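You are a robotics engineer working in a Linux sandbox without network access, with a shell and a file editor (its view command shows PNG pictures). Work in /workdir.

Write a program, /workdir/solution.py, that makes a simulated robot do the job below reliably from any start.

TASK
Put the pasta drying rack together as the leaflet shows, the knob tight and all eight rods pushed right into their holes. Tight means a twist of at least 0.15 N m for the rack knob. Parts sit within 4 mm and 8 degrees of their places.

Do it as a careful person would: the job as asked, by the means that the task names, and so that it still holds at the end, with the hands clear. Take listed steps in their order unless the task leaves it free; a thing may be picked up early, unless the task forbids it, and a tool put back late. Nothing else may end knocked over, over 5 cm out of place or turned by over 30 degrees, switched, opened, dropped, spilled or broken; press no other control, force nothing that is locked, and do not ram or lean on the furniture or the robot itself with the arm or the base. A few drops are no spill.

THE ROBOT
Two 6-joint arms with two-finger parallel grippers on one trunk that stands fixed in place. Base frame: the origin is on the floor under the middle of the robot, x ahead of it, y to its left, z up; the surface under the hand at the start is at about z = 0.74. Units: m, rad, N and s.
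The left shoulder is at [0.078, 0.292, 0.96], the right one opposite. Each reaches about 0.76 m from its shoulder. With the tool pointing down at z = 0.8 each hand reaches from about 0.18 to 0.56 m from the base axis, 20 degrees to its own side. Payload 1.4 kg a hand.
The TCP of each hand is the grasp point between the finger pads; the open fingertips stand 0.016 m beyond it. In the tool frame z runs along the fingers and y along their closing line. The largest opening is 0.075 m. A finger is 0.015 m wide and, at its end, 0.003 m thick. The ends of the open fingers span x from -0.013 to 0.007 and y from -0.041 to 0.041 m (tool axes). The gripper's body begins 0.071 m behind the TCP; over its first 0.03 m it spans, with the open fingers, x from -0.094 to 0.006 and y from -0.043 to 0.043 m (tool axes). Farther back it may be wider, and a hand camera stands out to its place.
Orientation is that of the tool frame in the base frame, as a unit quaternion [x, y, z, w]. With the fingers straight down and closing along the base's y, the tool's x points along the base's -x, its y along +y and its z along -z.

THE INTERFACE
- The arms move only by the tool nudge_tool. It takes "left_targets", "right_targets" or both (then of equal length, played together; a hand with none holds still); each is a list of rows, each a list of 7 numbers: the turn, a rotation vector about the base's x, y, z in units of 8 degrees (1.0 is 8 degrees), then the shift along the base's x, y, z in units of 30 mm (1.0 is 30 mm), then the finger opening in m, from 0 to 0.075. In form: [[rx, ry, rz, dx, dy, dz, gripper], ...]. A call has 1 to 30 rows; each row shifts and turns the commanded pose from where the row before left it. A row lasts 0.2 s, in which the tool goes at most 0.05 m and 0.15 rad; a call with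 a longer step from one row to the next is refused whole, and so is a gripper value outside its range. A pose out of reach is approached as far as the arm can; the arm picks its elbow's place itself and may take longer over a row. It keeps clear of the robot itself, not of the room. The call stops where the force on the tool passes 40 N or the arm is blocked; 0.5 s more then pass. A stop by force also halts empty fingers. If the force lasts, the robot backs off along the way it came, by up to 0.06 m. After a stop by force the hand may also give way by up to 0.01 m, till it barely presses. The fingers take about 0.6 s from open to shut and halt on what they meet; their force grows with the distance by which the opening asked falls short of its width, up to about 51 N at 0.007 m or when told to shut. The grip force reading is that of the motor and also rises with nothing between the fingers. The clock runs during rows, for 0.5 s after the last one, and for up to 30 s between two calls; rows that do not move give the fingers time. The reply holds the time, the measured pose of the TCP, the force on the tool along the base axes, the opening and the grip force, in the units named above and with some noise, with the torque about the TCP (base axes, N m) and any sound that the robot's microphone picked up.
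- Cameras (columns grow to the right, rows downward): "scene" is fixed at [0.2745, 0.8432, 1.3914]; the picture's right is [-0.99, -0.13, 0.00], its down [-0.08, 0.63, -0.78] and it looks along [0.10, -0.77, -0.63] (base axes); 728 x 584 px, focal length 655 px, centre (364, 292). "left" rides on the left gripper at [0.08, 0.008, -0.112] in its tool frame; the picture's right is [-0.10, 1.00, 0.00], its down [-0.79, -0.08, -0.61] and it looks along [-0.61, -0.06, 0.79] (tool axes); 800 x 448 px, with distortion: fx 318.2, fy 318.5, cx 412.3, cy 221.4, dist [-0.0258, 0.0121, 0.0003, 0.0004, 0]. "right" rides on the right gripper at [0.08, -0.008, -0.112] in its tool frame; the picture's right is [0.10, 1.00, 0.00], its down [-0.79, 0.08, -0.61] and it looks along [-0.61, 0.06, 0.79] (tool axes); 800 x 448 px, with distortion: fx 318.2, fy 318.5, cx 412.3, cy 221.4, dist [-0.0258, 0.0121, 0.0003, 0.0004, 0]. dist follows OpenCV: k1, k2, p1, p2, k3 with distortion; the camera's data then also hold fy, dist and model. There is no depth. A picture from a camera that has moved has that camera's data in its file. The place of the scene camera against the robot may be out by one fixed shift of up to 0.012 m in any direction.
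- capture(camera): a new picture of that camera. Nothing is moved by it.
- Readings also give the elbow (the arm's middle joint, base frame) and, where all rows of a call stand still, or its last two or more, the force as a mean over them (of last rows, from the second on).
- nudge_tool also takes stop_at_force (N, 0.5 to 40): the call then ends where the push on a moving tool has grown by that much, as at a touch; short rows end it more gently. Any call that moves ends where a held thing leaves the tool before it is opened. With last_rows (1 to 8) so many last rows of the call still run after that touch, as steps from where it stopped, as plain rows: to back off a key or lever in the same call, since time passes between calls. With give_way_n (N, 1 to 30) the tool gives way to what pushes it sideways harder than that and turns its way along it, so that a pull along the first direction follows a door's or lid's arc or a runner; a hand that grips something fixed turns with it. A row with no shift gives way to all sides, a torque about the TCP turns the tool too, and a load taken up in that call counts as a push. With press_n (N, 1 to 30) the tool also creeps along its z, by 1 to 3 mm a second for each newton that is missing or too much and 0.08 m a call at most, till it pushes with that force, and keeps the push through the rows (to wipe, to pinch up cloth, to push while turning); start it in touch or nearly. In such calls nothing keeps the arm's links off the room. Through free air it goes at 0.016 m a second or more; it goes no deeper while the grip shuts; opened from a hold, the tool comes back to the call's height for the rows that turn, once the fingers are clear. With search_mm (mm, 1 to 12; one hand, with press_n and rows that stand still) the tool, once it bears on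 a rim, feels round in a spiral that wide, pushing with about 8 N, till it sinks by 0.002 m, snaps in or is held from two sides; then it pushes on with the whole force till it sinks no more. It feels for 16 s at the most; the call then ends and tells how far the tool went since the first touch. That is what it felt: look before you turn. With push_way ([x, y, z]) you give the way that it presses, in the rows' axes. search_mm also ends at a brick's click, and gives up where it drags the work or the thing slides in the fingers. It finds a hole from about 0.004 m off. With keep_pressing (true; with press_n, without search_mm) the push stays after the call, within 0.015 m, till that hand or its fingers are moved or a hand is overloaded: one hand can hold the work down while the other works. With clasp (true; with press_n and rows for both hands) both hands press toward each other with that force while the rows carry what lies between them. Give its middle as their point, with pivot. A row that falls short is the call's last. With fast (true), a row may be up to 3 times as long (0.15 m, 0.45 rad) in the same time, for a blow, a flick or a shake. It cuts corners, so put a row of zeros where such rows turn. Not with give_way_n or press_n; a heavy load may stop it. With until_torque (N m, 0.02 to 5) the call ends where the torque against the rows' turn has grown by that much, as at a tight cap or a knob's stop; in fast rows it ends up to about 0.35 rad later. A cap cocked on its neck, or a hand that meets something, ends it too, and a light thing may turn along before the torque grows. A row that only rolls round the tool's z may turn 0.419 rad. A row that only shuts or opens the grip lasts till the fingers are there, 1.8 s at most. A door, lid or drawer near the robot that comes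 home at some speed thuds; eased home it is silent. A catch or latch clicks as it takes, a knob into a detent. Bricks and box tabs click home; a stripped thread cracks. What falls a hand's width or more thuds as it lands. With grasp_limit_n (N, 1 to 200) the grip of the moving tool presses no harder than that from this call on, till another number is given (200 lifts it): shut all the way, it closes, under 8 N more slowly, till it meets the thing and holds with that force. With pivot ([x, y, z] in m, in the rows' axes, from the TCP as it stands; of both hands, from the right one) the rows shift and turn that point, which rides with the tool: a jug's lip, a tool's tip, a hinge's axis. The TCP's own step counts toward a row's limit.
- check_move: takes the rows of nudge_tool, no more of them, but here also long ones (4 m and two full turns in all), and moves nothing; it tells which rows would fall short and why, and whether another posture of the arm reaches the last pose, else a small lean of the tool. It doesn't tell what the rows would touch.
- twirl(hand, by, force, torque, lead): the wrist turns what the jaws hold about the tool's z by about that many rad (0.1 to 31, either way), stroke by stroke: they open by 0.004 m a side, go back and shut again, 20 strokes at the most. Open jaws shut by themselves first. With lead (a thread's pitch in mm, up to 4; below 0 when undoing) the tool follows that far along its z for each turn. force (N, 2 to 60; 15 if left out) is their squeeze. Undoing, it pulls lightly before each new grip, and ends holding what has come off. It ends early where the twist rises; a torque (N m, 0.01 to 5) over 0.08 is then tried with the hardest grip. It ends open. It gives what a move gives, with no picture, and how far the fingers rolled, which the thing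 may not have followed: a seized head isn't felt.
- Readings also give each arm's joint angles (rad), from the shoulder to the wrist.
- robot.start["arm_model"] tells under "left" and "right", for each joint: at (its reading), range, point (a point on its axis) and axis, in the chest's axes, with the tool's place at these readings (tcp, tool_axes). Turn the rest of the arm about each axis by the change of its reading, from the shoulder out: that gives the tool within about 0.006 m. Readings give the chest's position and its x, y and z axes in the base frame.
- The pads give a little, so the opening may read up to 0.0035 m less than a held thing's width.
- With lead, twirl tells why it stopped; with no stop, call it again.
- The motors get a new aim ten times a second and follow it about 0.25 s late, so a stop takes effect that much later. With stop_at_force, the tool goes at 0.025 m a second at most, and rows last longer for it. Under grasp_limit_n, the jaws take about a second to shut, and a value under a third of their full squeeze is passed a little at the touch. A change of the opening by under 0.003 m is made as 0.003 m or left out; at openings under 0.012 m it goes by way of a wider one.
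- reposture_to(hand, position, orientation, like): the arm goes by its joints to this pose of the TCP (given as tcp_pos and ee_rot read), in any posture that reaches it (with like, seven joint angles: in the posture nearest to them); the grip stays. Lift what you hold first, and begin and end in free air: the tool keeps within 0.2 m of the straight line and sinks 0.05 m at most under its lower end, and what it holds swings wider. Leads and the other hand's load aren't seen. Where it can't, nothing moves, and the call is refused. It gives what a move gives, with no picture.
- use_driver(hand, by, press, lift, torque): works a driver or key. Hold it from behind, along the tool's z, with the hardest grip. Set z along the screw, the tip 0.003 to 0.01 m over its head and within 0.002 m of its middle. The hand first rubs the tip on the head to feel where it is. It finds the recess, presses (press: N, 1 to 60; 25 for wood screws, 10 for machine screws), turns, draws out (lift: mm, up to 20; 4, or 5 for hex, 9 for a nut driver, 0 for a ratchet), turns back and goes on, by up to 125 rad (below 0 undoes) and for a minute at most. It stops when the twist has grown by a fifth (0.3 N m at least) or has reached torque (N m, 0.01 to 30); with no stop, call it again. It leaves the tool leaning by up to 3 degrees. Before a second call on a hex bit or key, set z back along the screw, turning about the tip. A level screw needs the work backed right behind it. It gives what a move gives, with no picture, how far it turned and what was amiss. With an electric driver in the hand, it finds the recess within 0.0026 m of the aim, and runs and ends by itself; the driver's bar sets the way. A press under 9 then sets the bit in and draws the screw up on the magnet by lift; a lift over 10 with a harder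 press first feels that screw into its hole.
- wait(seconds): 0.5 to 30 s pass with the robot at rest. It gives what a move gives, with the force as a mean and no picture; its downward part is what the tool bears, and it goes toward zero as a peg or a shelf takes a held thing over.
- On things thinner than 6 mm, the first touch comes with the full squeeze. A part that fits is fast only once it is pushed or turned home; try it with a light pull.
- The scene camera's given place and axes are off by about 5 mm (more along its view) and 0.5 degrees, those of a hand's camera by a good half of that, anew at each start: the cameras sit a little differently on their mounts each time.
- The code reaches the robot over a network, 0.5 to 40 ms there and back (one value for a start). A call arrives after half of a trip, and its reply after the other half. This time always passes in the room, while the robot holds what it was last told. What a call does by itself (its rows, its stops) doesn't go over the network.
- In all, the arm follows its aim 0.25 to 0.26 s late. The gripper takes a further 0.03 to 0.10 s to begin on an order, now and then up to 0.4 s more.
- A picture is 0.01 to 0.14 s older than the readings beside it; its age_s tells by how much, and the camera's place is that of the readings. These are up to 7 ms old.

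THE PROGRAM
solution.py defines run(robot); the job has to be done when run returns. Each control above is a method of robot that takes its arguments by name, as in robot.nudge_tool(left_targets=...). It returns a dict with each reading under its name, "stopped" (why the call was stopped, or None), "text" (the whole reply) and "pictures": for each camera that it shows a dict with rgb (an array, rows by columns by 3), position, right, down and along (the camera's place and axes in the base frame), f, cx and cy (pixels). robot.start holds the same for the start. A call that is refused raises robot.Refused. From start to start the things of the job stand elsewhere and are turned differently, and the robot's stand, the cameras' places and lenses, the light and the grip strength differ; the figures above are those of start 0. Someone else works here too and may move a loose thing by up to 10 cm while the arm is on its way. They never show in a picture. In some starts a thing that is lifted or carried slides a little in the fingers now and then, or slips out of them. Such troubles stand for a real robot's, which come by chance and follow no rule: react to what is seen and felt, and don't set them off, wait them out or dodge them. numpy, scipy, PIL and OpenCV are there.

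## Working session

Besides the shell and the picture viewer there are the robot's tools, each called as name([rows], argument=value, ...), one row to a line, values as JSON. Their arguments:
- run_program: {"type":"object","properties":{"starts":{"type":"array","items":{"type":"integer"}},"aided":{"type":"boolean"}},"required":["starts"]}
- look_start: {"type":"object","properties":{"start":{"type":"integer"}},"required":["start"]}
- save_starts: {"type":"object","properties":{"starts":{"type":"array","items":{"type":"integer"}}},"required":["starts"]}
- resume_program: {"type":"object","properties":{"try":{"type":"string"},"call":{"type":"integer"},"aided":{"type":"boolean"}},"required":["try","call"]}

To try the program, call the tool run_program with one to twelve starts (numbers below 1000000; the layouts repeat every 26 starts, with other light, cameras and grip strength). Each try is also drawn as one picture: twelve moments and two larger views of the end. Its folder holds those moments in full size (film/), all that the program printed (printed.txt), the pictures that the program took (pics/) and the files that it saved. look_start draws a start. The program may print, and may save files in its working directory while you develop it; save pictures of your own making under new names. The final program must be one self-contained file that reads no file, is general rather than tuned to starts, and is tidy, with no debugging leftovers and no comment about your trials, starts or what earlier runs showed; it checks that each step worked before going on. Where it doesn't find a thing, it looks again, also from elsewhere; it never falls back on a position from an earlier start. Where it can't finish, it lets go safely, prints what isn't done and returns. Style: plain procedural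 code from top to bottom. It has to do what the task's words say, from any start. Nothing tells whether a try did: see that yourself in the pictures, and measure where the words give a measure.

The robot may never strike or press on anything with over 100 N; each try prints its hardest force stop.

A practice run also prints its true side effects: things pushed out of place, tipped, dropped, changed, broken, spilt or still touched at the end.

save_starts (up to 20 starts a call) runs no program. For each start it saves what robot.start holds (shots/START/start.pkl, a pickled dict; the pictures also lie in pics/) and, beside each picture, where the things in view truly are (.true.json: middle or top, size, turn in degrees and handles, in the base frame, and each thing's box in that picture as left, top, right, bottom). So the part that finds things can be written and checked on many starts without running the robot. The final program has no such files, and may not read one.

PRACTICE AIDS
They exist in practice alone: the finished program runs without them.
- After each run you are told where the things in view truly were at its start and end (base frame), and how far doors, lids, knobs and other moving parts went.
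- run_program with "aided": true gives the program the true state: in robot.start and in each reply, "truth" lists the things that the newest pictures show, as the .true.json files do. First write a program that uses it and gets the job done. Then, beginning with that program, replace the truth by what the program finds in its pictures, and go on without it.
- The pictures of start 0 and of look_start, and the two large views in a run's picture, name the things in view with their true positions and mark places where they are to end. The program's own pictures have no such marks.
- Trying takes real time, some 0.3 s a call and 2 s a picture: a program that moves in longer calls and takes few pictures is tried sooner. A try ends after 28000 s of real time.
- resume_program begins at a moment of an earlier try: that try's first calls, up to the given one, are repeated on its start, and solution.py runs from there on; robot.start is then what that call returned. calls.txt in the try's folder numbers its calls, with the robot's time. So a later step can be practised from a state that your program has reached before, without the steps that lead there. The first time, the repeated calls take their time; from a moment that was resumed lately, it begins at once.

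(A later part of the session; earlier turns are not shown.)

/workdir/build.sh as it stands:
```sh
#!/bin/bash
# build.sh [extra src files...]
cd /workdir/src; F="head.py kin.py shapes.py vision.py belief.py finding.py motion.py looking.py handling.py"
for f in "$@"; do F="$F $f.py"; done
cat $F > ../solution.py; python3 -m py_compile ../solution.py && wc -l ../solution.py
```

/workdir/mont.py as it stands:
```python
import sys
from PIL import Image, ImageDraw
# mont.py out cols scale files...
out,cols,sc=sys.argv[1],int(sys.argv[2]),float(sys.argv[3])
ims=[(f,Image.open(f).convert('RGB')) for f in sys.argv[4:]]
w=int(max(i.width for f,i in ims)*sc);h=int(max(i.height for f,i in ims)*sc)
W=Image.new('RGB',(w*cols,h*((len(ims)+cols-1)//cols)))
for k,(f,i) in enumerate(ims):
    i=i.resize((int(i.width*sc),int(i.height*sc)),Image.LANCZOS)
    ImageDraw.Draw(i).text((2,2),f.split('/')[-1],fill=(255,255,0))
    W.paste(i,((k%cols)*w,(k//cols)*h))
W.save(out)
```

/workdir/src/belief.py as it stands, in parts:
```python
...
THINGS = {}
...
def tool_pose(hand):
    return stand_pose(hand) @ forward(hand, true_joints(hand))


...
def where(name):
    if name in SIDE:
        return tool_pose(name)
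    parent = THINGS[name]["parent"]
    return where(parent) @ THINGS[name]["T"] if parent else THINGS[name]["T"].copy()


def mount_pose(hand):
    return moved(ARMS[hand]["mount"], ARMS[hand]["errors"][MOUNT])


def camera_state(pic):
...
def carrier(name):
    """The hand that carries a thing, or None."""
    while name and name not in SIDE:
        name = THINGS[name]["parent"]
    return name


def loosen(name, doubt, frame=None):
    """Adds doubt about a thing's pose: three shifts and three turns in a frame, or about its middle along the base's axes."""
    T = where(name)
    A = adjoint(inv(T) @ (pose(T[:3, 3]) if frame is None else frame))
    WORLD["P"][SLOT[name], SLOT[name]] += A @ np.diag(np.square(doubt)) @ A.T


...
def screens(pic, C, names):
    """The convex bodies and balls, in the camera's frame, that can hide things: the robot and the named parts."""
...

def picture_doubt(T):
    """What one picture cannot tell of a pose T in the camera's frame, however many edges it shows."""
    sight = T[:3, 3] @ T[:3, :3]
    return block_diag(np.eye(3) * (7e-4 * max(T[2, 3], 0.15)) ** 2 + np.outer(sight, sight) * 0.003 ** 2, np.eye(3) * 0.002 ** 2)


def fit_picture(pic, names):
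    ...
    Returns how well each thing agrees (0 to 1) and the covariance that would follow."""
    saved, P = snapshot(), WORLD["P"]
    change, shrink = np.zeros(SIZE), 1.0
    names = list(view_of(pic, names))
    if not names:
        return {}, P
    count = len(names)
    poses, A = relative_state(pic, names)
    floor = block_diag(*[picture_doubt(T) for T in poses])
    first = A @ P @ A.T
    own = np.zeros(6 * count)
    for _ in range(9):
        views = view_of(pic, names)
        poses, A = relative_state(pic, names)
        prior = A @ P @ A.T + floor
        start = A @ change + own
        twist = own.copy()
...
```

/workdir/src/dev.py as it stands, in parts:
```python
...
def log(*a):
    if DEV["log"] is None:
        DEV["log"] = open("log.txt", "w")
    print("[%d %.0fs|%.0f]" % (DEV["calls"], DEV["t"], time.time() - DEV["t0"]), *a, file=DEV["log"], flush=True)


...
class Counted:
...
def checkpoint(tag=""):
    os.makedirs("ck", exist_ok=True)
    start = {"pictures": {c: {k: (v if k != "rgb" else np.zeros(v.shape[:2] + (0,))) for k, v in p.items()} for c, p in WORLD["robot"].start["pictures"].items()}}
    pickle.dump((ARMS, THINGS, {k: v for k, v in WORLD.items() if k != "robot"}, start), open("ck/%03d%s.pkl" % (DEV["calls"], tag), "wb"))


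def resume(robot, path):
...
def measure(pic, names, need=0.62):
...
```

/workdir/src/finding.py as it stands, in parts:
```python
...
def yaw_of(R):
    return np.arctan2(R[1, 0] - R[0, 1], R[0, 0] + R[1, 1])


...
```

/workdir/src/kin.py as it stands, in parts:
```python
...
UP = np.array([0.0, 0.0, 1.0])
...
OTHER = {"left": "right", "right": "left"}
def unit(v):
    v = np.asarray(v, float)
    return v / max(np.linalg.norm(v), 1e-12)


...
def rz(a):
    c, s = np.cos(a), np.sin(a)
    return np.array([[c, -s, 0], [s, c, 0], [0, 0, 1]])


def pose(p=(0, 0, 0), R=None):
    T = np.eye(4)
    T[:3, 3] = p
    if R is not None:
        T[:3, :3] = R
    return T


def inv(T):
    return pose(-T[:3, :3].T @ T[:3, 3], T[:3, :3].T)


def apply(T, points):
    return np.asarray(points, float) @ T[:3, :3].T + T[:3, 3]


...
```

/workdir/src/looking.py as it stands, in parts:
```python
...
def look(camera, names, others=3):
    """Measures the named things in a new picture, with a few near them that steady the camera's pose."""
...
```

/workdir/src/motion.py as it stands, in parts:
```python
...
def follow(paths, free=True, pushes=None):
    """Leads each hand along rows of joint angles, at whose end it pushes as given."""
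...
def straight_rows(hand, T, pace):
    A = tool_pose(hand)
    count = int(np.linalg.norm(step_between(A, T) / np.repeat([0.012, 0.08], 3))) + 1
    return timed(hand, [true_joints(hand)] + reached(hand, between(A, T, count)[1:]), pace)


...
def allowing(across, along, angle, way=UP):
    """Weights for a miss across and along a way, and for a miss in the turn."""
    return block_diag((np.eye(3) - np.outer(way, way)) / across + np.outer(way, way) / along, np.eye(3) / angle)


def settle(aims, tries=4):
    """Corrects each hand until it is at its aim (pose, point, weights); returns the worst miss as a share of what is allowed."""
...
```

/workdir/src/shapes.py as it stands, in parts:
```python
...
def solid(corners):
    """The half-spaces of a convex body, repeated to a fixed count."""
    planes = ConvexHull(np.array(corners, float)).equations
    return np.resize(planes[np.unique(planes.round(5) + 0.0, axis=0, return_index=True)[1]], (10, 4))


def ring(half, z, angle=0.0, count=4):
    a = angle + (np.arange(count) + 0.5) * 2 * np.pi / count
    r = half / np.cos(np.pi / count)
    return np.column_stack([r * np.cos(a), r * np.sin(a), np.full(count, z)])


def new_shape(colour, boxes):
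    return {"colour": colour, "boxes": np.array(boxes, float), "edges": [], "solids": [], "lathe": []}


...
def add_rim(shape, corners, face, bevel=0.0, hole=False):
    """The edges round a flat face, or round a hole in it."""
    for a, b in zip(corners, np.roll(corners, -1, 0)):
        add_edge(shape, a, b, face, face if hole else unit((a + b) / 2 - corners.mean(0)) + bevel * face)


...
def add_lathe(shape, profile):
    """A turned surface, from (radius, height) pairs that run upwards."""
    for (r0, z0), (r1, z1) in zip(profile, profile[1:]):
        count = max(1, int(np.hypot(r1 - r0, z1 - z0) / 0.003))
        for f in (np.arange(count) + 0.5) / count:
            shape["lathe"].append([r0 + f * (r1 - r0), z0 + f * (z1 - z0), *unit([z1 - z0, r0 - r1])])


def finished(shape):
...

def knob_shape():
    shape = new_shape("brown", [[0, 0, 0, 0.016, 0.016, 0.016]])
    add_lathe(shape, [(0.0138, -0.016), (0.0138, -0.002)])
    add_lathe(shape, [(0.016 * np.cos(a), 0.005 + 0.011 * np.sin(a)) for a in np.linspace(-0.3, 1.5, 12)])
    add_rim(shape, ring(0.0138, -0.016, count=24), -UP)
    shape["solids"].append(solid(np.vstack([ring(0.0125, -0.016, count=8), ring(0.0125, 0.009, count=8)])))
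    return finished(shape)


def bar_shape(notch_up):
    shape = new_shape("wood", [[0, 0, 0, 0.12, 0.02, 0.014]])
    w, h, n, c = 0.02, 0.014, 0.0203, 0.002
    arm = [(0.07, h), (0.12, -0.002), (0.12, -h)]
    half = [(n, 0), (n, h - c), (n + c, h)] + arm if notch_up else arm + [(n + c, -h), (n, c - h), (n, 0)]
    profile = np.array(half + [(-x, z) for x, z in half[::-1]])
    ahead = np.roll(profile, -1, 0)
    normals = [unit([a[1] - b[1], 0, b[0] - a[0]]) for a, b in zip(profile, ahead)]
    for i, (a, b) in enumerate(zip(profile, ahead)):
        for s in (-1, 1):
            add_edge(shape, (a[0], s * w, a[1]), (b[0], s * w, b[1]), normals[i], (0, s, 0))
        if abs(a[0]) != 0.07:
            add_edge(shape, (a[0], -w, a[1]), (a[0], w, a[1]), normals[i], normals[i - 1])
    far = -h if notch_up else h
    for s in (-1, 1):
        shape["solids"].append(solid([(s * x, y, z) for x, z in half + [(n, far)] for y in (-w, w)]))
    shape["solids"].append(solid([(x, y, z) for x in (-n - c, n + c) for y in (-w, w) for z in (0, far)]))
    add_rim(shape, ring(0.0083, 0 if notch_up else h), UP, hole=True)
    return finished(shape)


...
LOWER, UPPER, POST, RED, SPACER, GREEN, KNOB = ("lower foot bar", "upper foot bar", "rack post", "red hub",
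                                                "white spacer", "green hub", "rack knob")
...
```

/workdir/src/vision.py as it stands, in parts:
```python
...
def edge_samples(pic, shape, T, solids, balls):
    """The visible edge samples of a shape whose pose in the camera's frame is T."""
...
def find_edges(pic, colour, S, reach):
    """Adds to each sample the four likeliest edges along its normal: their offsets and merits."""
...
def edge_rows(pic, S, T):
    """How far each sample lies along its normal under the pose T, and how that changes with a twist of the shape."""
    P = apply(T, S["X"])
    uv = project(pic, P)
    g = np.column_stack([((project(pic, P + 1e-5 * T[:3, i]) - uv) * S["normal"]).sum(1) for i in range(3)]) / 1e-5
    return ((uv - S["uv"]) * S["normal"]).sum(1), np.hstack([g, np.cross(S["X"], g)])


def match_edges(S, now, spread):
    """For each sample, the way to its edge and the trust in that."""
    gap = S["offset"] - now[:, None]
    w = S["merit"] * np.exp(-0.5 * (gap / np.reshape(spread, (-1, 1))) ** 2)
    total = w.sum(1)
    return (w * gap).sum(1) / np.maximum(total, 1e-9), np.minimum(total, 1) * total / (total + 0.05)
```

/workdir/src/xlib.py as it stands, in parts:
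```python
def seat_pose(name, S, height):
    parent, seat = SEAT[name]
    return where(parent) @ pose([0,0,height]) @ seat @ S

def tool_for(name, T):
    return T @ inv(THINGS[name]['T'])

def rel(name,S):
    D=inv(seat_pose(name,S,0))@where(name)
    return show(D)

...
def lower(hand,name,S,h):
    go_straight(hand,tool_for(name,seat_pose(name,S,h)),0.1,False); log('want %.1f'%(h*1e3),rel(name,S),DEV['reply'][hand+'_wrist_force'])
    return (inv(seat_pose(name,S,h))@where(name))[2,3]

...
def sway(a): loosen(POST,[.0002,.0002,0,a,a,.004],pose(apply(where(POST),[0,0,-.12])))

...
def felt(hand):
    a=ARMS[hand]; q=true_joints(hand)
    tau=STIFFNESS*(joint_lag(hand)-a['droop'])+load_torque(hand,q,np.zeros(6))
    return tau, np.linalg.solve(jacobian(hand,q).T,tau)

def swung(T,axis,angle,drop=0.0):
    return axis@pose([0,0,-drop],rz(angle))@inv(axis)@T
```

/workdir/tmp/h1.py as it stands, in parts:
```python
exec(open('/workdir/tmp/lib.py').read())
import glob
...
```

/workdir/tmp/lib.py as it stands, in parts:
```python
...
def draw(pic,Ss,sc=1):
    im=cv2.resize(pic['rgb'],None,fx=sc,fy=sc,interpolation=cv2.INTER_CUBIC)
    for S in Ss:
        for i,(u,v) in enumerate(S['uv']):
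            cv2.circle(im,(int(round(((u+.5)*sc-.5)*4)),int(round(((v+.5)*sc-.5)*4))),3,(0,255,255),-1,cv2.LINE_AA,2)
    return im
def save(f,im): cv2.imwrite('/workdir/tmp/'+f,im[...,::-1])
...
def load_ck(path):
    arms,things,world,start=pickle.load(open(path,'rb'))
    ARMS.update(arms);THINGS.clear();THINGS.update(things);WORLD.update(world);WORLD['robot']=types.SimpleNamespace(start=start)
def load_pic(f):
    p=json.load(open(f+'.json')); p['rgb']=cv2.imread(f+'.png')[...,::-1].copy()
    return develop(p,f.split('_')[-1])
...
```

resume_program(try="022_start0", call=309)

```text
start 0: the program ran to its end; ended at 432 s after 24 calls; force stops 0; side effects: pasta knob is still touched; picture: runs/023_start0/film.png
truly, at the start (base frame, m): lower foot bar middle [0.451, 0.032, 0.754], turned -89.0 degrees; upper foot bar middle [0.254, -0.001, 0.754], turned 103.0 degrees; rack post middle [0.493, 0.236, 0.753], turned -76.0 degrees; red hub middle [0.571, 0.059, 0.752], turned -180.0 degrees; white spacer middle [0.557, -0.266, 0.757], turned 160.0 degrees; green hub middle [0.369, 0.117, 0.752], turned 152.0 degrees; drying rod middle [0.384, 0.4, 0.759], turned -77.0 degrees; drying rod middle [0.425, 0.41, 0.759], turned -77.0 degrees; drying rod middle [0.466, 0.42, 0.759], turned -77.0 degrees; drying rod middle [0.507, 0.429, 0.759], turned -77.0 degrees; drying rod middle [0.336, -0.217, 0.759], turned -86.0 degrees; drying rod middle [0.378, -0.214, 0.759], turned -86.0 degrees; drying rod middle [0.421, -0.211, 0.759], turned -86.0 degrees; drying rod middle [0.463, -0.209, 0.759], turned -86.0 degrees; rack knob middle [0.573, -0.055, 0.756], turned -94.0 degrees; rod rest middle [0.4, -0.213, 0.75], turned -86.0 degrees
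truly, at the end (base frame, m): lower foot bar middle [0.392, 0.024, 0.754], turned -135.0 degrees; upper foot bar middle [0.392, 0.024, 0.754], turned 135.0 degrees; rack post middle [0.394, 0.027, 0.877], turned -135.0 degrees; red hub middle [0.395, 0.028, 0.93], turned 135.0 degrees; white spacer middle [0.396, 0.028, 0.959], turned -134.0 degrees; green hub middle [0.396, 0.03, 0.988], turned -89.0 degrees; drying rod middle [0.384, 0.4, 0.759], turned -77.0 degrees; drying rod middle [0.425, 0.41, 0.759], turned -77.0 degrees; drying rod middle [0.466, 0.42, 0.759], turned -77.0 degrees; drying rod middle [0.507, 0.429, 0.759], turned -77.0 degrees; drying rod middle [0.336, -0.217, 0.759], turned -86.0 degrees; drying rod middle [0.378, -0.214, 0.759], turned -86.0 degrees; drying rod middle [0.421, -0.211, 0.759], turned -86.0 degrees; drying rod middle [0.463, -0.209, 0.759], turned -86.0 degrees; rack knob middle [0.396, 0.033, 1.028], turned -24.0 degrees; rod rest middle [0.4, -0.213, 0.75], turned -86.0 degrees
```

```bash
cd /workdir; cut -c1-150 runs/023_start0/log.txt | tail -50; cd runs/023_start0; ls ck | grep -v _m; python3 ../../mont.py ../../tmp/m.png 2 0.5 $(ls ov/* | tail -4)
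```

```text
[309 0s|98] plan 0.34070754051208496 (np.float64(0.1925987301571286), 'right', '[0. 0. 3.] [  0. 132.   0.]')
[309 0s|99] route left to [299. 419. 996.] 1.3s 44 gap 18
[310 402s|102] route right to [536. -65. 789.] 0.5s 91 gap 22
[312 407s|107] measure right 0.1s KN 0.86/0.4 LO 0.96/1.1 UP 0.98/1.1
[315 411s|109] settle ['right'] [np.float64(1.0)] -> 0.4 in 1 [-0.2  0.3 -0.3]
[318 414s|112] measure right 0.1s KN 0.68/0.9 UP 0.96/0.6
[318 414s|112] in hand [-0.9  0.5 -1.2] [ 0.4 -0.5 -0.8]
[318 414s|113] route right to [ 397.   28. 1041.] 0.2s 57 gap 18
[319 418s|116] q [0.8  0.21 1.53 0.6  1.69 0.14]
[319 418s|116] heading [44.1  35.69]
[319 418s|116] -120 (array([0.93, 1.12, 0.24, 2.38, 2.18, 2.45]), np.float64(-2.2286414885239734))
[319 418s|116] -105 (array([0.95, 1.09, 0.24, 2.25, 2.3 , 2.18]), np.float64(-1.5549888833619598))
[319 418s|116] -90 (array([0.97, 1.04, 0.24, 2.06, 2.37, 1.86]), np.float64(-0.7511896718181108))
[319 418s|116] -75 (array([0.97, 0.85, 0.54, 1.68, 2.39, 1.48]), np.float64(-0.14149895711587512))
[319 418s|116] -60 (array([0.96, 0.55, 1.07, 1.17, 2.33, 1.1 ]), np.float64(0.17308713137420453))
[319 418s|116] -45 (array([0.93, 0.38, 1.35, 0.85, 2.2 , 0.76]), np.float64(0.24168944948592122))
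[319 418s|116] -30 (array([0.88, 0.28, 1.51, 0.64, 2.01, 0.48]), np.float64(0.28346139740863585))
[319 418s|116] -15 (array([0.83, 0.22, 1.6 , 0.52, 1.79, 0.24]), np.float64(0.3061627399552991))
[319 418s|116] 0 (array([0.77, 0.2 , 1.63, 0.49, 1.55, 0.01]), np.float64(0.3128889978396941))
[319 418s|116] 15 (array([ 0.7 ,  0.22,  1.6 ,  0.53,  1.32, -0.21]), np.float64(0.30445310462147346))
[319 418s|116] 30 (array([ 0.65,  0.29,  1.5 ,  0.65,  1.1 , -0.45]), np.float64(0.27988645169497495))
[319 418s|116] 45 (array([ 0.61,  0.4 ,  1.32,  0.86,  0.92, -0.74]), np.float64(0.23574637344733892))
[319 418s|116] 60 (array([ 0.58,  0.58,  1.03,  1.2 ,  0.79, -1.08]), np.float64(0.16314314199637828))
[319 418s|116] 75 (array([ 0.57,  0.94,  0.38,  1.77,  0.74, -1.47]), np.float64(-0.23730676919667748))
[319 418s|116] 90 (array([ 0.58,  1.05,  0.24,  2.08,  0.76, -1.85]), np.float64(-0.8602850173774033))
[319 418s|116] 105 (array([ 0.59,  1.09,  0.24,  2.26,  0.84, -2.17]), np.float64(-1.6565134923079916))
[319 418s|116] 120 (array([ 0.62,  1.13,  0.24,  2.39,  0.96, -2.44]), np.float64(-2.31589492481531))
[319 418s|116] route right to [ 397.   29. 1042.] 0.1s 32 gap 15
[321 421s|120] measure right 0.1s KN 0.83/1.4 GR 0.80/0.3 r5 0.79/0.5
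[321 421s|121] route left to [ 279.  113. 1100.] 0.0s 41 gap 88
[323 424s|125] measure left 0.1s KN 0.58/0.4 GR 0.80/0.4 SP 0.82/0.4 RE 0.79/0.3
[324 424s|126] measure right 0.0s KN 0.81/0.4 GR 0.77/0.2 r5 0.82/0.2
[324 424s|126] seen [-0.5 -0.2 30.6] [ 0.   0.1 -0.2] [-0.8 -0.2 30.6] [ 0.1  0.3 -0.2]
[325 426s|128] want 16.0 [-0.7  0.2 16.4] [-0.2  0.1  0. ] [3.2, 2.1, 0.8]
[326 426s|129] measure left 0.1s KN 0.47/0.2 GR 0.81/0.2 SP 0.81/0.2 RE 0.82/0.2
[327 426s|130] measure right 0.1s KN 0.78/0.2 GR 0.73/0.2 SP 0.82/0.2 RE 0.98/0.4 r5 0.85/0.2
[327 426s|130] seen [-0.7  0.2 16.4] [-0.2  0.1  0. ] [-0.7  0.1 16.5] [-0.2  0.2  0. ]
[328 428s|131] want 12.0 [-0.8  0.1 13.6] [-0.2  0.1 -0.1] [1.9, 1.5, 1.7]
[329 429s|133] want 9.0 [ 2.3 -1.8 11.7] [-0.6 -0.9  0.2] [-4.1, -2.1, 0.7]
[330 430s|135] want 6.0 [ 3.2 -2.3 12.1] [-0.8 -1.1  0.2] [1.6, 0.2, 3.8]
[331 432s|136] want 3.0 [ 5.  -4.4 11.8] [-1.7 -1.7  0.5] [0.9, 1.1, 4.2]
[332 432s|137] measure left 0.2s KN 0.23/0.1 GR 0.84/7.1 SP 0.81/6.2 RE 0.78/5.3
[333 432s|139] measure right 0.1s KN 0.77/0.1 GR 0.70/0.6 SP 0.79/0.6 RE 0.97/0.6 r6 0.79/1.2
[333 432s|139] seen [-0.7  1.5 11.8] [-2.9 -2.9  0.5] [-1.   1.  12.3] [-2.9 -2.9  0.5]
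327.pkl
333.pkl
```

View /workdir/tmp/m.png

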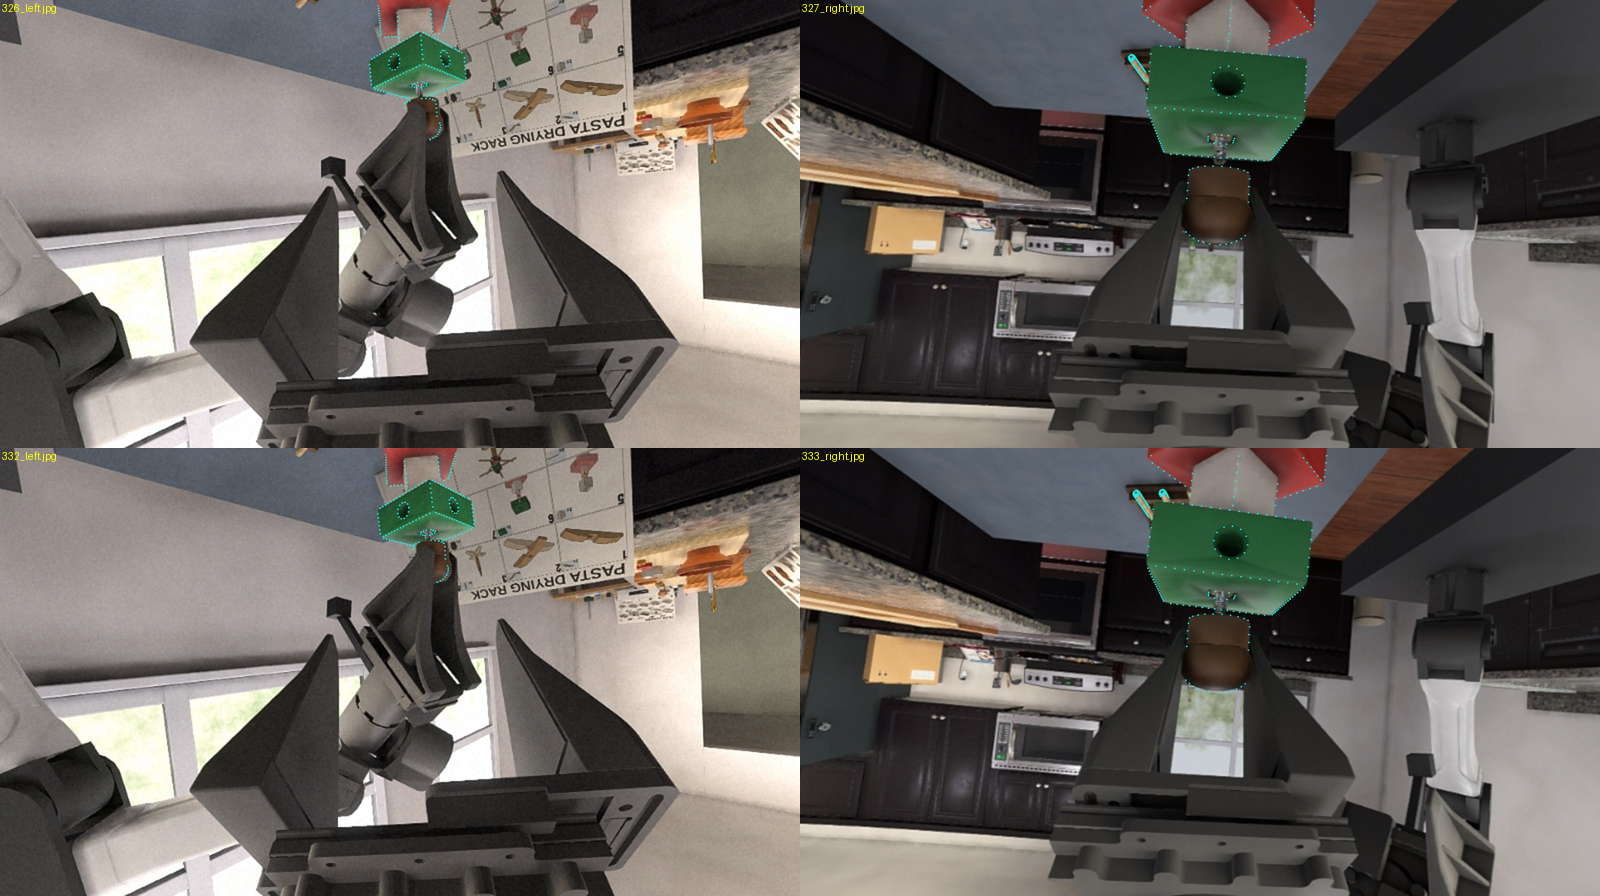

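```bash
cd /workdir; cat > src/x10.py <<'E'

def run(robot):
    robot=Counted(robot)
    resume(robot,'/workdir/runs/023_start0/ck/327.pkl')
    name,hand=KNOB,'right'
    S=pose(R=rz(yaw_of((inv(seat_pose(name,np.eye(4),0))@where(name))[:3,:3])))@pose(R=rz(0.2))
    def both(a=.006):
        sway(a); look(OTHER[hand],[POST,GREEN,SPACER,RED]); a=rel(name,S); look(hand,[name,POST,GREEN]); log('seen',a,rel(name,S))
    lower(hand,name,S,0.02); lower(hand,name,S,0.0135)
    settle({hand:(tool_for(name,seat_pose(name,S,0.0135)),apply(THINGS[name]['T'],[0,0,-.016]),allowing(0.0004,0.0015,0.015))},2)
    both(.001)
    axis=where(POST)
    T0=tool_for(name,seat_pose(name,S,0.0115))
    F=np.array([0,0,-1.5,0,0,0])
    follow({hand:straight_rows(hand,T0,0.1)},False,{hand:F}); log('press',rel(name,S),felt(hand)); both(); checkpoint()
    for a in np.radians([20,40,60,80,100]):
        T=swung(T0,axis,-a)
        follow({hand:straight_rows(hand,T,0.6)},False,{hand:F}); log('turn',rel(name,S),felt(hand))
    both(); checkpoint()
E
./build.sh dev xlib x10
```

```text
1845 ../solution.py
```

resume_program(try="023_start0", call=327)

```text
start 0: the program ran to its end; ended at 447 s after 16 calls; force stops 0; side effects: pasta knob is still touched; picture: runs/024_start0/film.png
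truly, at the start (base frame, m): lower foot bar middle [0.451, 0.032, 0.754], turned -89.0 degrees; upper foot bar middle [0.254, -0.001, 0.754], turned 103.0 degrees; rack post middle [0.493, 0.236, 0.753], turned -76.0 degrees; red hub middle [0.571, 0.059, 0.752], turned -180.0 degrees; white spacer middle [0.557, -0.266, 0.757], turned 160.0 degrees; green hub middle [0.369, 0.117, 0.752], turned 152.0 degrees; drying rod middle [0.384, 0.4, 0.759], turned -77.0 degrees; drying rod middle [0.425, 0.41, 0.759], turned -77.0 degrees; drying rod middle [0.466, 0.42, 0.759], turned -77.0 degrees; drying rod middle [0.507, 0.429, 0.759], turned -77.0 degrees; drying rod middle [0.336, -0.217, 0.759], turned -86.0 degrees; drying rod middle [0.378, -0.214, 0.759], turned -86.0 degrees; drying rod middle [0.421, -0.211, 0.759], turned -86.0 degrees; drying rod middle [0.463, -0.209, 0.759], turned -86.0 degrees; rack knob middle [0.573, -0.055, 0.756], turned -94.0 degrees; rod rest middle [0.4, -0.213, 0.75], turned -86.0 degrees
truly, at the end (base frame, m): lower foot bar middle [0.392, 0.024, 0.754], turned -135.0 degrees; upper foot bar middle [0.392, 0.024, 0.754], turned 135.0 degrees; rack post middle [0.392, 0.024, 0.876], turned -135.0 degrees; red hub middle [0.392, 0.024, 0.93], turned 135.0 degrees; white spacer middle [0.392, 0.024, 0.959], turned -135.0 degrees; green hub middle [0.392, 0.024, 0.988], turned -90.0 degrees; drying rod middle [0.384, 0.4, 0.759], turned -77.0 degrees; drying rod middle [0.425, 0.41, 0.759], turned -77.0 degrees; drying rod middle [0.466, 0.42, 0.759], turned -77.0 degrees; drying rod middle [0.507, 0.429, 0.759], turned -77.0 degrees; drying rod middle [0.336, -0.217, 0.759], turned -86.0 degrees; drying rod middle [0.378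, -0.214, 0.759], turned -86.0 degrees; drying rod middle [0.421, -0.211, 0.759], turned -86.0 degrees; drying rod middle [0.463, -0.209, 0.759], turned -86.0 degrees; rack knob middle [0.396, 0.025, 1.027], turned -113.0 degrees; rod rest middle [0.4, -0.213, 0.75], turned -86.0 degrees
```

```bash
cd /workdir; cut -c1-190 runs/024_start0/log.txt | tail -50; cd runs/024_start0; ls ck | grep -v _m
```

```text
[328 432s|30] want 20.0 [ 0.5 -0.1 19.6] [ 0.2 -0.1  0. ] [-4.5, -1.9, -1.4]
[329 433s|32] want 13.5 [-0.2  0.7 12.9] [ 0.2  0.1 -0. ] [-1.0, -0.7, -1.4]
[331 434s|33] settle ['right'] [np.float64(1.9)] -> 4.5 in 2 [ 1.5  1.  -1. ]
[332 434s|34] measure left 0.1s GR 0.83/0.1 SP 0.84/0.1 RE 0.80/0.1 KN 0.30/0.1
[333 434s|36] measure right 0.1s KN 0.81/0.1 GR 0.71/0.3 SP 0.69/0.3 RE 0.97/0.3 r7 0.87/0.2
[333 434s|36] seen [-0.7  1.5 14.5] [ 0.3  0.  -0.1] [-0.8  1.3 14.3] [0.3 0.2 0. ]
[334 436s|38] press [-0.9  2.  12.4] [-0.1  0.   0. ] (array([-0.05,  0.36,  0.29,  0.07,  0.09,  0.05]), array([-0.21, -0.07, -0.92,  0.02, -0.03, -0.1 ]))
[335 436s|39] measure left 0.2s GR 0.83/0.4 SP 0.84/0.3 RE 0.84/0.3 KN 0.33/0.1
[336 436s|40] measure right 0.1s KN 0.79/0.1 GR 0.75/0.4 SP 0.79/0.3 RE 0.97/0.3 r7 0.87/0.3
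[336 436s|40] seen [-1.3  1.7 12.4] [-0.  -0.1 -0.1] [-1.   1.9 12.5] [0.  0.1 0. ]
[337 439s|43] turn [-0.7  1.2 12.8] [  0.1  -0.2 -19.8] (array([0.17, 0.06, 0.88, 0.13, 0.18, 0.05]), array([-4.19, -1.61, -3.26,  0.7 , -0.86, -0.68]))
[338 441s|47] turn [ 0.1  1.3 12.9] [  0.   -0.2 -39.6] (array([0.32, 0.02, 1.08, 0.17, 0.15, 0.09]), array([-4.67, -2.08, -3.65,  0.8 , -1.03, -0.52]))
[339 443s|50] turn [ 0.   1.6 12.2] [  0.1   0.2 -59.8] (array([ 0.13,  1.8 , -0.35,  0.25,  0.04,  0.06]), array([ 5.78,  6.6 ,  2.36, -1.64,  1.61, -0.19]))
[340 445s|53] turn [ 1.   0.1 13.2] [  0.4  -0.3 -79.6] (array([ 0.4 ,  1.88, -0.2 ,  0.29,  0.08,  0.08]), array([ 4.19,  7.79,  2.14, -1.71,  1.51, -0.86]))
[341 447s|56] turn [ 0.9 -0.4 12.7] [  0.1  -0.4 -99.9] (array([ 0.22,  1.92, -0.39,  0.28, -0.06,  0.05]), array([ 4.78,  9.98,  3.71, -2.01,  2.12, -1.59]))
[342 447s|57] measure left 0.2s GR 0.79/0.5 SP 0.81/0.5 RE 0.82/0.4 KN 0.53/0.0
[343 447s|59] measure right 0.1s KN 0.78/0.1 GR 0.60/0.7 SP 0.80/0.6 RE 0.93/0.8
[343 447s|59] seen [ 1.2  0.1 12.7] [  0.   -0.5 -99.9] [ 0.6 -0.4 12.9] [ -0.   -0.6 -99.8]
336.pkl
343.pkl
```

```bash
cd /workdir/runs/024_start0; ls pics | tail -8; python3 - <<'E'
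import cv2,numpy as np,glob
out=[]
for f,box in (('ov/332_left.jpg',(100,330,740,940)),('ov/333_right.jpg',(240,520,720,960)),('ov/342_left.jpg',(100,330,740,940)),('ov/343_right.jpg',(240,520,720,960))):
    im=cv2.imread(f)[box[0]:box[1],box[2]:box[3]][::-1,::-1]
    im=cv2.resize(im,(450,520),interpolation=cv2.INTER_CUBIC)
    out.append((255*(im/255.)**0.6).astype(np.uint8))
cv2.imwrite('../../tmp/m.png',np.hstack(out))
E
```

```text
380_left.json
380_left.png
381_right.json
381_right.png
388_left.json
388_left.png
389_right.json
389_right.png
```

View /workdir/tmp/m.png

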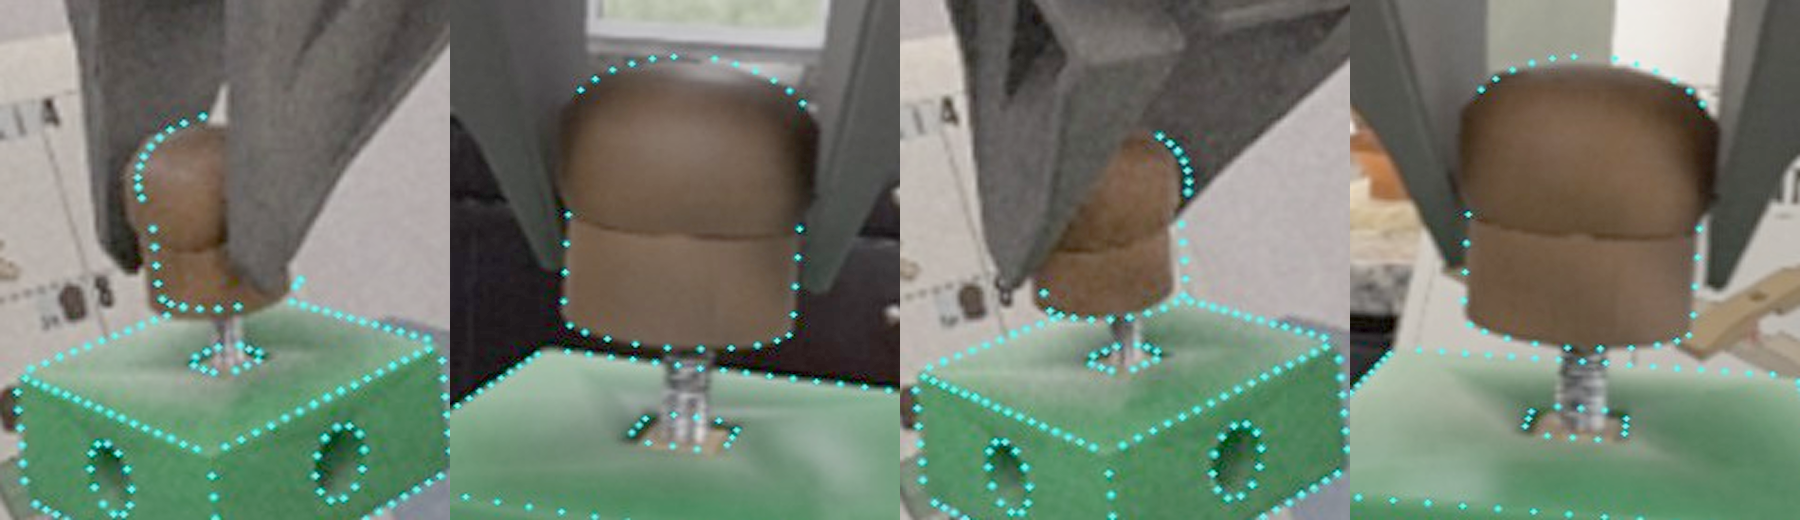

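```bash
cd /workdir; cat > tmp/k2.py <<'E'
exec(open('/workdir/tmp/lib.py').read())
from scipy.optimize import least_squares
import glob
R='/workdir/runs/024_start0/'
pics=sorted(glob.glob(R+'pics/3[7-9]*.png')); print(pics)
views=[]
for ck,f in (('332_m',-6),('333_m',-5),('335_m',-4),('336_m',-3),('342_m',-2),('343_m',-1)):
    load_ck(R+'ck/'+ck+'.pkl'); pic=load_pic(pics[f][:-4]); measure(pic,[GREEN,SPACER,RED])
    views.append((pic,inv(camera_state(pic)[0])@tool_pose('right'),screens(pic,camera_state(pic)[0],[]),ck))
T0=THINGS[KNOB]['T']; print(T0)
def shape(p):
    rs,rd,zc,h=p*1e-3
    s=new_shape('brown',[[0,0,0,.016,.016,.016]])
    add_lathe(s,[(rs,-0.016),(rs,-0.003)])
    add_lathe(s,[(rd*np.cos(a),zc+h*np.sin(a)) for a in np.linspace(-0.3,1.5,12)])
    add_rim(s,ring(rs,-0.016,count=24),-UP)
    s["solids"].append(solid(np.vstack([ring(0.0125, -0.016, count=8), ring(0.0125, 0.009, count=8)])))
    return finished(s)
x=np.array([13.8,16,5,11,0,0,0.]); 
d=unit((inv(T0)@mount_pose('right'))[:3,3]); x[4:]=-d*3
for it in range(6):
    rows=[];rhs=[];Ss=[]
    for pic,A,(so,ba),ck in views:
        T=A@T0@pose(x[4:]*1e-3); sh=shape(x[:4])
        S=edge_samples(pic,sh,T,so,ba); find_edges(pic,'brown',S,5); now,J=edge_rows(pic,S,T); gap,tr=match_edges(S,now,[2,1.5,1,1,.8,.8][it])
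        X=S['X']; rad=X*[1,1,0]/np.linalg.norm(X[:,:2],axis=1,keepdims=True); g=J[:,:3]; stem=X[:,2]<-0.002
        gr=(g*rad).sum(1)
        K=np.column_stack([gr*stem,gr*~stem*np.linalg.norm(X[:,:2],axis=1)/(x[1]*1e-3),g[:,2]*~stem,g[:,2]*~stem*(X[:,2]*1e3-x[2])/x[3],g])*1e-3
        w=np.sqrt(tr*S['weight']); rows.append(K*w[:,None]); rhs.append(gap*w); Ss.append(S)
        if it==5: print(ck,len(gap),tr.mean().round(2),np.sqrt(np.average(gap**2,weights=tr)).round(2))
    A_=np.vstack(rows); dx=np.linalg.solve(A_.T@A_+0.05*np.eye(7),A_.T@np.concatenate(rhs)); x+=dx; print(x)
out=[]
for (pic,A,_,_),S in zip(views,Ss):
    u,v=S['uv'].mean(0).astype(int); sc=6
    im=draw(pic,[S],sc)[max(v-50,0)*sc:(v+50)*sc,(u-45)*sc:(u+45)*sc][::-1,::-1]; out.append((255*(im/255.)**.6).astype(np.uint8))
save('m.png',np.hstack([out[i] for i in (0,1,4,5)]))
E
OMP_NUM_THREADS=1 python3 tmp/k2.py
```

```text
['/workdir/runs/024_start0/pics/372_right.png', '/workdir/runs/024_start0/pics/377_left.png', '/workdir/runs/024_start0/pics/378_right.png', '/workdir/runs/024_start0/pics/380_left.png', '/workdir/runs/024_start0/pics/381_right.png', '/workdir/runs/024_start0/pics/388_left.png', '/workdir/runs/024_start0/pics/389_right.png']
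[[-0.664  0.005 -0.747  0.002]
 [ 0.001  1.     0.006  0.   ]
 [ 0.747  0.003 -0.664 -0.001]
 [ 0.     0.     0.     1.   ]]
[14.023 16.684  6.463  9.458  3.347  0.211 -0.719]
[14.09  16.804  7.049  8.865  3.52   0.221 -0.802]
[14.139 16.738  7.117  8.826  3.543  0.24  -0.767]
[14.154 16.717  7.147  8.805  3.538  0.246 -0.755]
[14.169 16.698  7.139  8.835  3.542  0.255 -0.74 ]
332_m 22 0.71 0.34
333_m 28 0.61 0.29
335_m 22 0.65 0.31
336_m 28 0.6 0.36
342_m 21 0.61 0.32
343_m 28 0.71 0.38
[14.173 16.696  7.135  8.855  3.543  0.258 -0.736]
```

View /workdir/tmp/m.png

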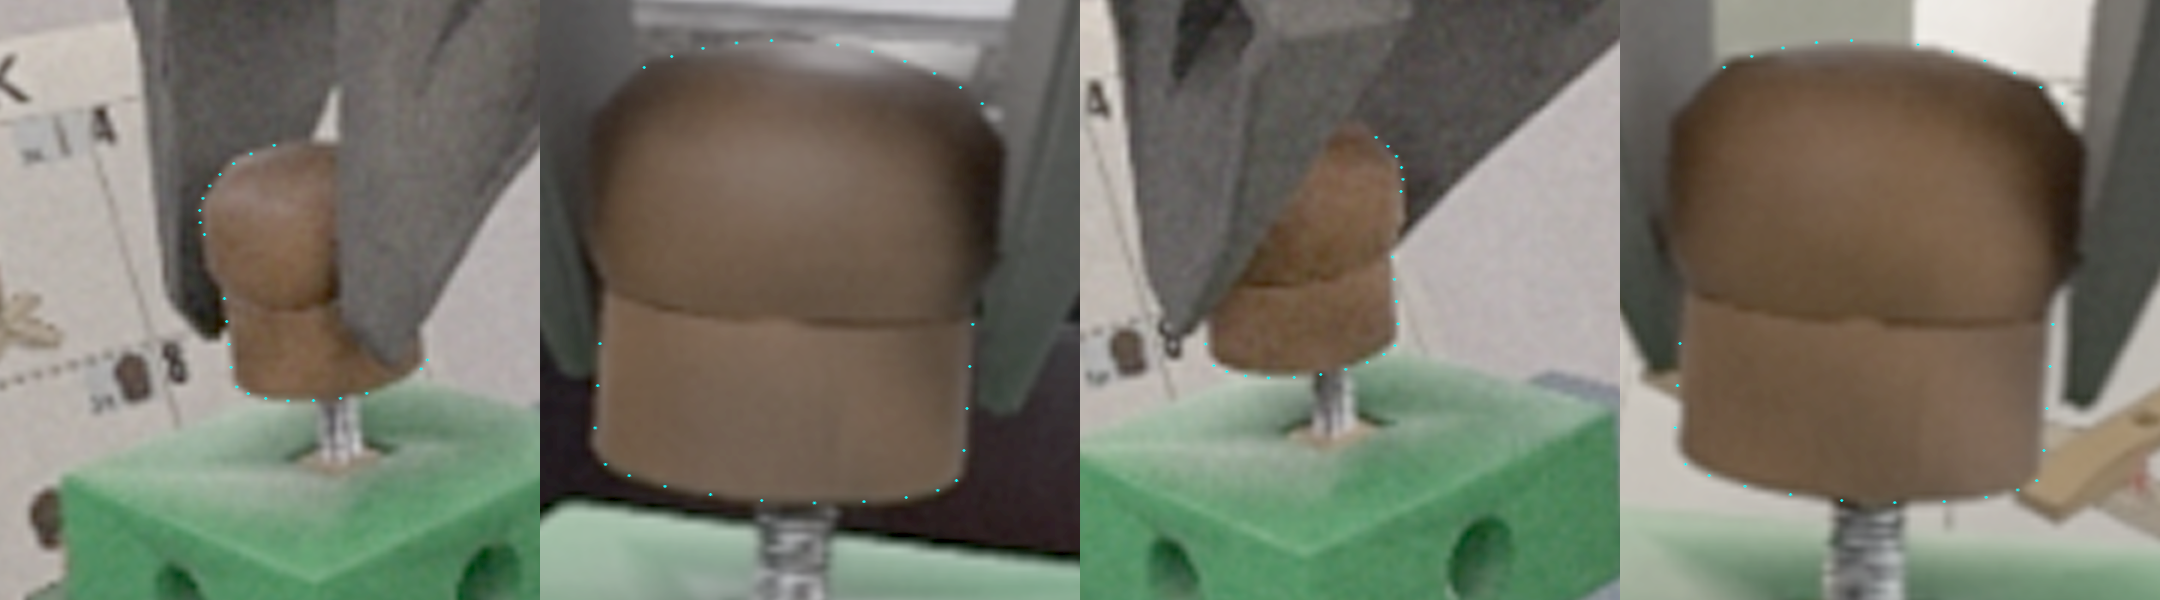

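```bash
cd /workdir; python3 - <<'E'
p='src/shapes.py'; s=open(p).read()
a=s.index('def knob_shape'); b=s.index('def bar_shape')
s=s[:a]+'''def knob_shape():
    shape = new_shape("brown", [[0, 0, 0, 0.016, 0.016, 0.016]])
    add_lathe(shape, [(0.014, z) for z in np.linspace(-0.016, -0.002, 8)])
    add_lathe(shape, [(0.016 * np.cos(a) ** 0.8, 0.0055 + 0.0105 * np.sign(a) * np.abs(np.sin(a)) ** 0.8) for a in np.linspace(-0.3, 1.5, 14)])
    add_rim(shape, ring(0.014, -0.016, count=32), -UP)
    shape["solids"].append(solid(np.vstack([ring(0.0125, -0.016, count=8), ring(0.0125, 0.011, count=8)])))
    return finished(shape)


'''+s[b:]
open(p,'w').write(s)
p='src/belief.py'; s=open(p).read()
s=s.replace('''def picture_doubt(T):
    """What one picture cannot tell of a pose T in the camera's frame, however many edges it shows."""
    sight = T[:3, 3] @ T[:3, :3]
    return block_diag(np.eye(3) * (7e-4 * max(T[2, 3], 0.15)) ** 2 + np.outer(sight, sight) * 0.003 ** 2, np.eye(3) * 0.002 ** 2)
''','''def picture_doubt(pic, name, T):
    """What one picture cannot tell of a thing's pose T in the camera's frame, however many edges it shows."""
    sight = T[:3, 3] @ T[:3, :3] * (0.03 if carrier(name) == pic["camera"] else 0.012 if name == KNOB else 0.004)
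    return block_diag(np.eye(3) * (7e-4 * max(T[2, 3], 0.15)) ** 2 + np.outer(sight, sight), np.eye(3) * 0.002 ** 2)
''')
s=s.replace("floor = block_diag(*[picture_doubt(T) for T in poses])","floor = block_diag(*[picture_doubt(pic, name, T) for name, T in zip(names, poses)])")
open(p,'w').write(s)
E
cat > src/x10.py <<'E'

def run(robot):
    robot=Counted(robot)
    resume(robot,'/workdir/runs/023_start0/ck/327.pkl')
    name,hand=KNOB,'right'
    S=pose(R=rz(yaw_of((inv(seat_pose(name,np.eye(4),0))@where(name))[:3,:3])))@pose(R=rz(0.2))
    def both(a=.006):
        sway(a); look(OTHER[hand],[name,POST,GREEN,SPACER,RED]); a=rel(name,S); look(hand,[name,POST,GREEN]); log('seen',a,rel(name,S))
    loosen(name,[.003,.0002,.003,.003,.01,.003],tool_pose(hand)); both(.001)
    lower(hand,name,S,0.025); lower(hand,name,S,0.016)
    both(.001)
    axis=where(POST)
    T0=tool_for(name,seat_pose(name,S,0.0115))
    lower(hand,name,S,0.0125)
    F=np.array([0,0,-1.5,0,0,0])
    follow({hand:straight_rows(hand,T0,0.1)},False,{hand:F}); log('press',rel(name,S),felt(hand)); both(); checkpoint()
    for a in np.radians([20,40,60,80,100]):
        T=swung(T0,axis,-a)
        follow({hand:straight_rows(hand,T,0.6)},False,{hand:F}); log('turn',rel(name,S),felt(hand))
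    both(); checkpoint()
E
./build.sh dev xlib x10
```

```text
1846 ../solution.py
```

resume_program(try="023_start0", call=327)

```text
start 0: the program ran to its end; ended at 447 s after 17 calls; force stops 0; side effects: pasta knob is still touched; picture: runs/025_start0/film.png
truly, at the start (base frame, m): lower foot bar middle [0.451, 0.032, 0.754], turned -89.0 degrees; upper foot bar middle [0.254, -0.001, 0.754], turned 103.0 degrees; rack post middle [0.493, 0.236, 0.753], turned -76.0 degrees; red hub middle [0.571, 0.059, 0.752], turned -180.0 degrees; white spacer middle [0.557, -0.266, 0.757], turned 160.0 degrees; green hub middle [0.369, 0.117, 0.752], turned 152.0 degrees; drying rod middle [0.384, 0.4, 0.759], turned -77.0 degrees; drying rod middle [0.425, 0.41, 0.759], turned -77.0 degrees; drying rod middle [0.466, 0.42, 0.759], turned -77.0 degrees; drying rod middle [0.507, 0.429, 0.759], turned -77.0 degrees; drying rod middle [0.336, -0.217, 0.759], turned -86.0 degrees; drying rod middle [0.378, -0.214, 0.759], turned -86.0 degrees; drying rod middle [0.421, -0.211, 0.759], turned -86.0 degrees; drying rod middle [0.463, -0.209, 0.759], turned -86.0 degrees; rack knob middle [0.573, -0.055, 0.756], turned -94.0 degrees; rod rest middle [0.4, -0.213, 0.75], turned -86.0 degrees
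truly, at the end (base frame, m): lower foot bar middle [0.391, 0.024, 0.754], turned -135.0 degrees; upper foot bar middle [0.391, 0.024, 0.754], turned 135.0 degrees; rack post middle [0.39, 0.024, 0.876], turned -136.0 degrees; red hub middle [0.39, 0.024, 0.93], turned 134.0 degrees; white spacer middle [0.39, 0.024, 0.959], turned -136.0 degrees; green hub middle [0.389, 0.024, 0.988], turned -91.0 degrees; drying rod middle [0.384, 0.4, 0.759], turned -77.0 degrees; drying rod middle [0.425, 0.41, 0.759], turned -77.0 degrees; drying rod middle [0.466, 0.42, 0.759], turned -77.0 degrees; drying rod middle [0.507, 0.429, 0.759], turned -77.0 degrees; drying rod middle [0.336, -0.217, 0.759], turned -86.0 degrees; drying rod middle [0.378, -0.214, 0.759], turned -86.0 degrees; drying rod middle [0.421, -0.211, 0.759], turned -86.0 degrees; drying rod middle [0.463, -0.209, 0.759], turned -86.0 degrees; rack knob middle [0.389, 0.024, 1.022], turned -112.0 degrees; rod rest middle [0.4, -0.213, 0.75], turned -86.0 degrees
```

```bash
cd /workdir; cut -c1-190 runs/025_start0/log.txt | tail -50; cd runs/025_start0; ls ck | grep -v _m
```

```text
[328 0s|1] measure left 0.1s KN 0.93/3.1 GR 0.82/0.1 SP 0.81/0.2 RE 0.88/0.1
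[329 0s|3] measure right 0.1s KN 0.89/0.2 GR 0.73/0.1 SP 0.81/0.1 RE 0.98/0.0 r5 0.85/0.0
[329 0s|3] seen [ 2.4 -0.4 15.9] [ -0.1   0.5 -11.5] [ 2.4 -0.3 15.7] [  0.    0.7 -11.5]
[330 432s|7] want 25.0 [-0.5 -0.2 24.4] [-0.1  0.2 -0.3] [-2.9, -1.1, -1.4]
[331 434s|8] want 16.0 [-0.8 -0.1 16.1] [-0.1  0.  -0.2] [4.2, 1.7, 1.8]
[332 434s|9] measure left 0.0s KN 0.96/0.3 GR 0.81/0.1 SP 0.84/0.1 RE 0.83/0.1
[333 434s|10] measure right 0.1s KN 0.87/0.0 GR 0.72/0.2 SP 0.83/0.2 RE 0.97/0.2 r7 0.88/0.4
[333 434s|10] seen [-0.6 -0.3 16. ] [-0.1  0.2 -0.3] [-0.5 -0.1 16. ] [-0.1  0.4 -0.2]
[334 435s|12] want 12.5 [-1.   0.8 13. ] [-0.1  0.1  0.2] [-2.1, -1.0, -2.3]
[335 437s|13] press [-1.   0.3  6.1] [0.2 0.4 0. ] (array([-0.16,  1.62, -0.28,  0.12,  0.02,  0.06]), array([ 9.58,  3.76,  3.24, -1.6 ,  1.88,  1.7 ]))
[336 437s|14] measure left 0.2s KN 0.60/0.1 GR 0.83/1.0 SP 0.78/0.9 RE 0.77/0.7
[337 437s|15] measure right 0.1s KN 0.73/0.0 GR 0.74/0.4 SP 0.82/0.5 RE 0.97/0.5 r8 0.84/0.7
[337 437s|15] seen [-0.1 -0.2  6.1] [0.4 0.6 0. ] [-0.3 -0.4  6.1] [0.3 0.8 0. ]
[338 439s|19] turn [-0.4 -0.2  6.7] [  0.3   0.7 -19.7] (array([ 0.35, -0.78,  0.64,  0.11,  0.14,  0.12]), array([-6.32, -2.21, -2.37,  0.86, -1.17, -0.96]))
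[339 441s|23] turn [-0.3  1.3  6.7] [  0.2   0.8 -39.7] (array([ 0.34, -0.33,  0.05,  0.2 ,  0.1 ,  0.09]), array([-1.8 ,  0.04,  0.61, -0.19, -0.13, -0.26]))
[340 443s|26] turn [0.1 2.  6.4] [  0.3   1.  -59.4] (array([ 0.33,  0.55, -1.06,  0.29,  0.11,  0.11]), array([ 4.09,  5.99,  5.17, -1.82,  1.63, -0.33]))
[341 445s|29] turn [0.7 1.2 6.6] [  0.6   1.1 -79.6] (array([ 0.5 ,  1.38, -0.66,  0.23,  0.11,  0.05]), array([ 3.98,  8.11,  3.56, -1.85,  1.59, -0.91]))
[342 447s|32] turn [1.7 1.9 6.7] [  0.5   0.9 -99.3] (array([ 0.31,  2.03, -1.62,  0.31,  0.09,  0.1 ]), array([ 7.75, 16.81,  9.03, -3.49,  3.59, -2.75]))
[343 447s|33] measure left 0.1s KN 0.49/0.0 GR 0.79/2.1 SP 0.83/1.9 RE 0.76/1.6
[344 447s|35] measure right 0.1s KN 0.75/0.0 GR 0.72/0.8 SP 0.68/0.6 RE 0.90/0.7
[344 447s|35] seen [-0.   0.1  6.7] [  1.1   0.9 -98.9] [-0.3  0.1  6.1] [  1.1   1.1 -98.4]
337.pkl
344.pkl
```

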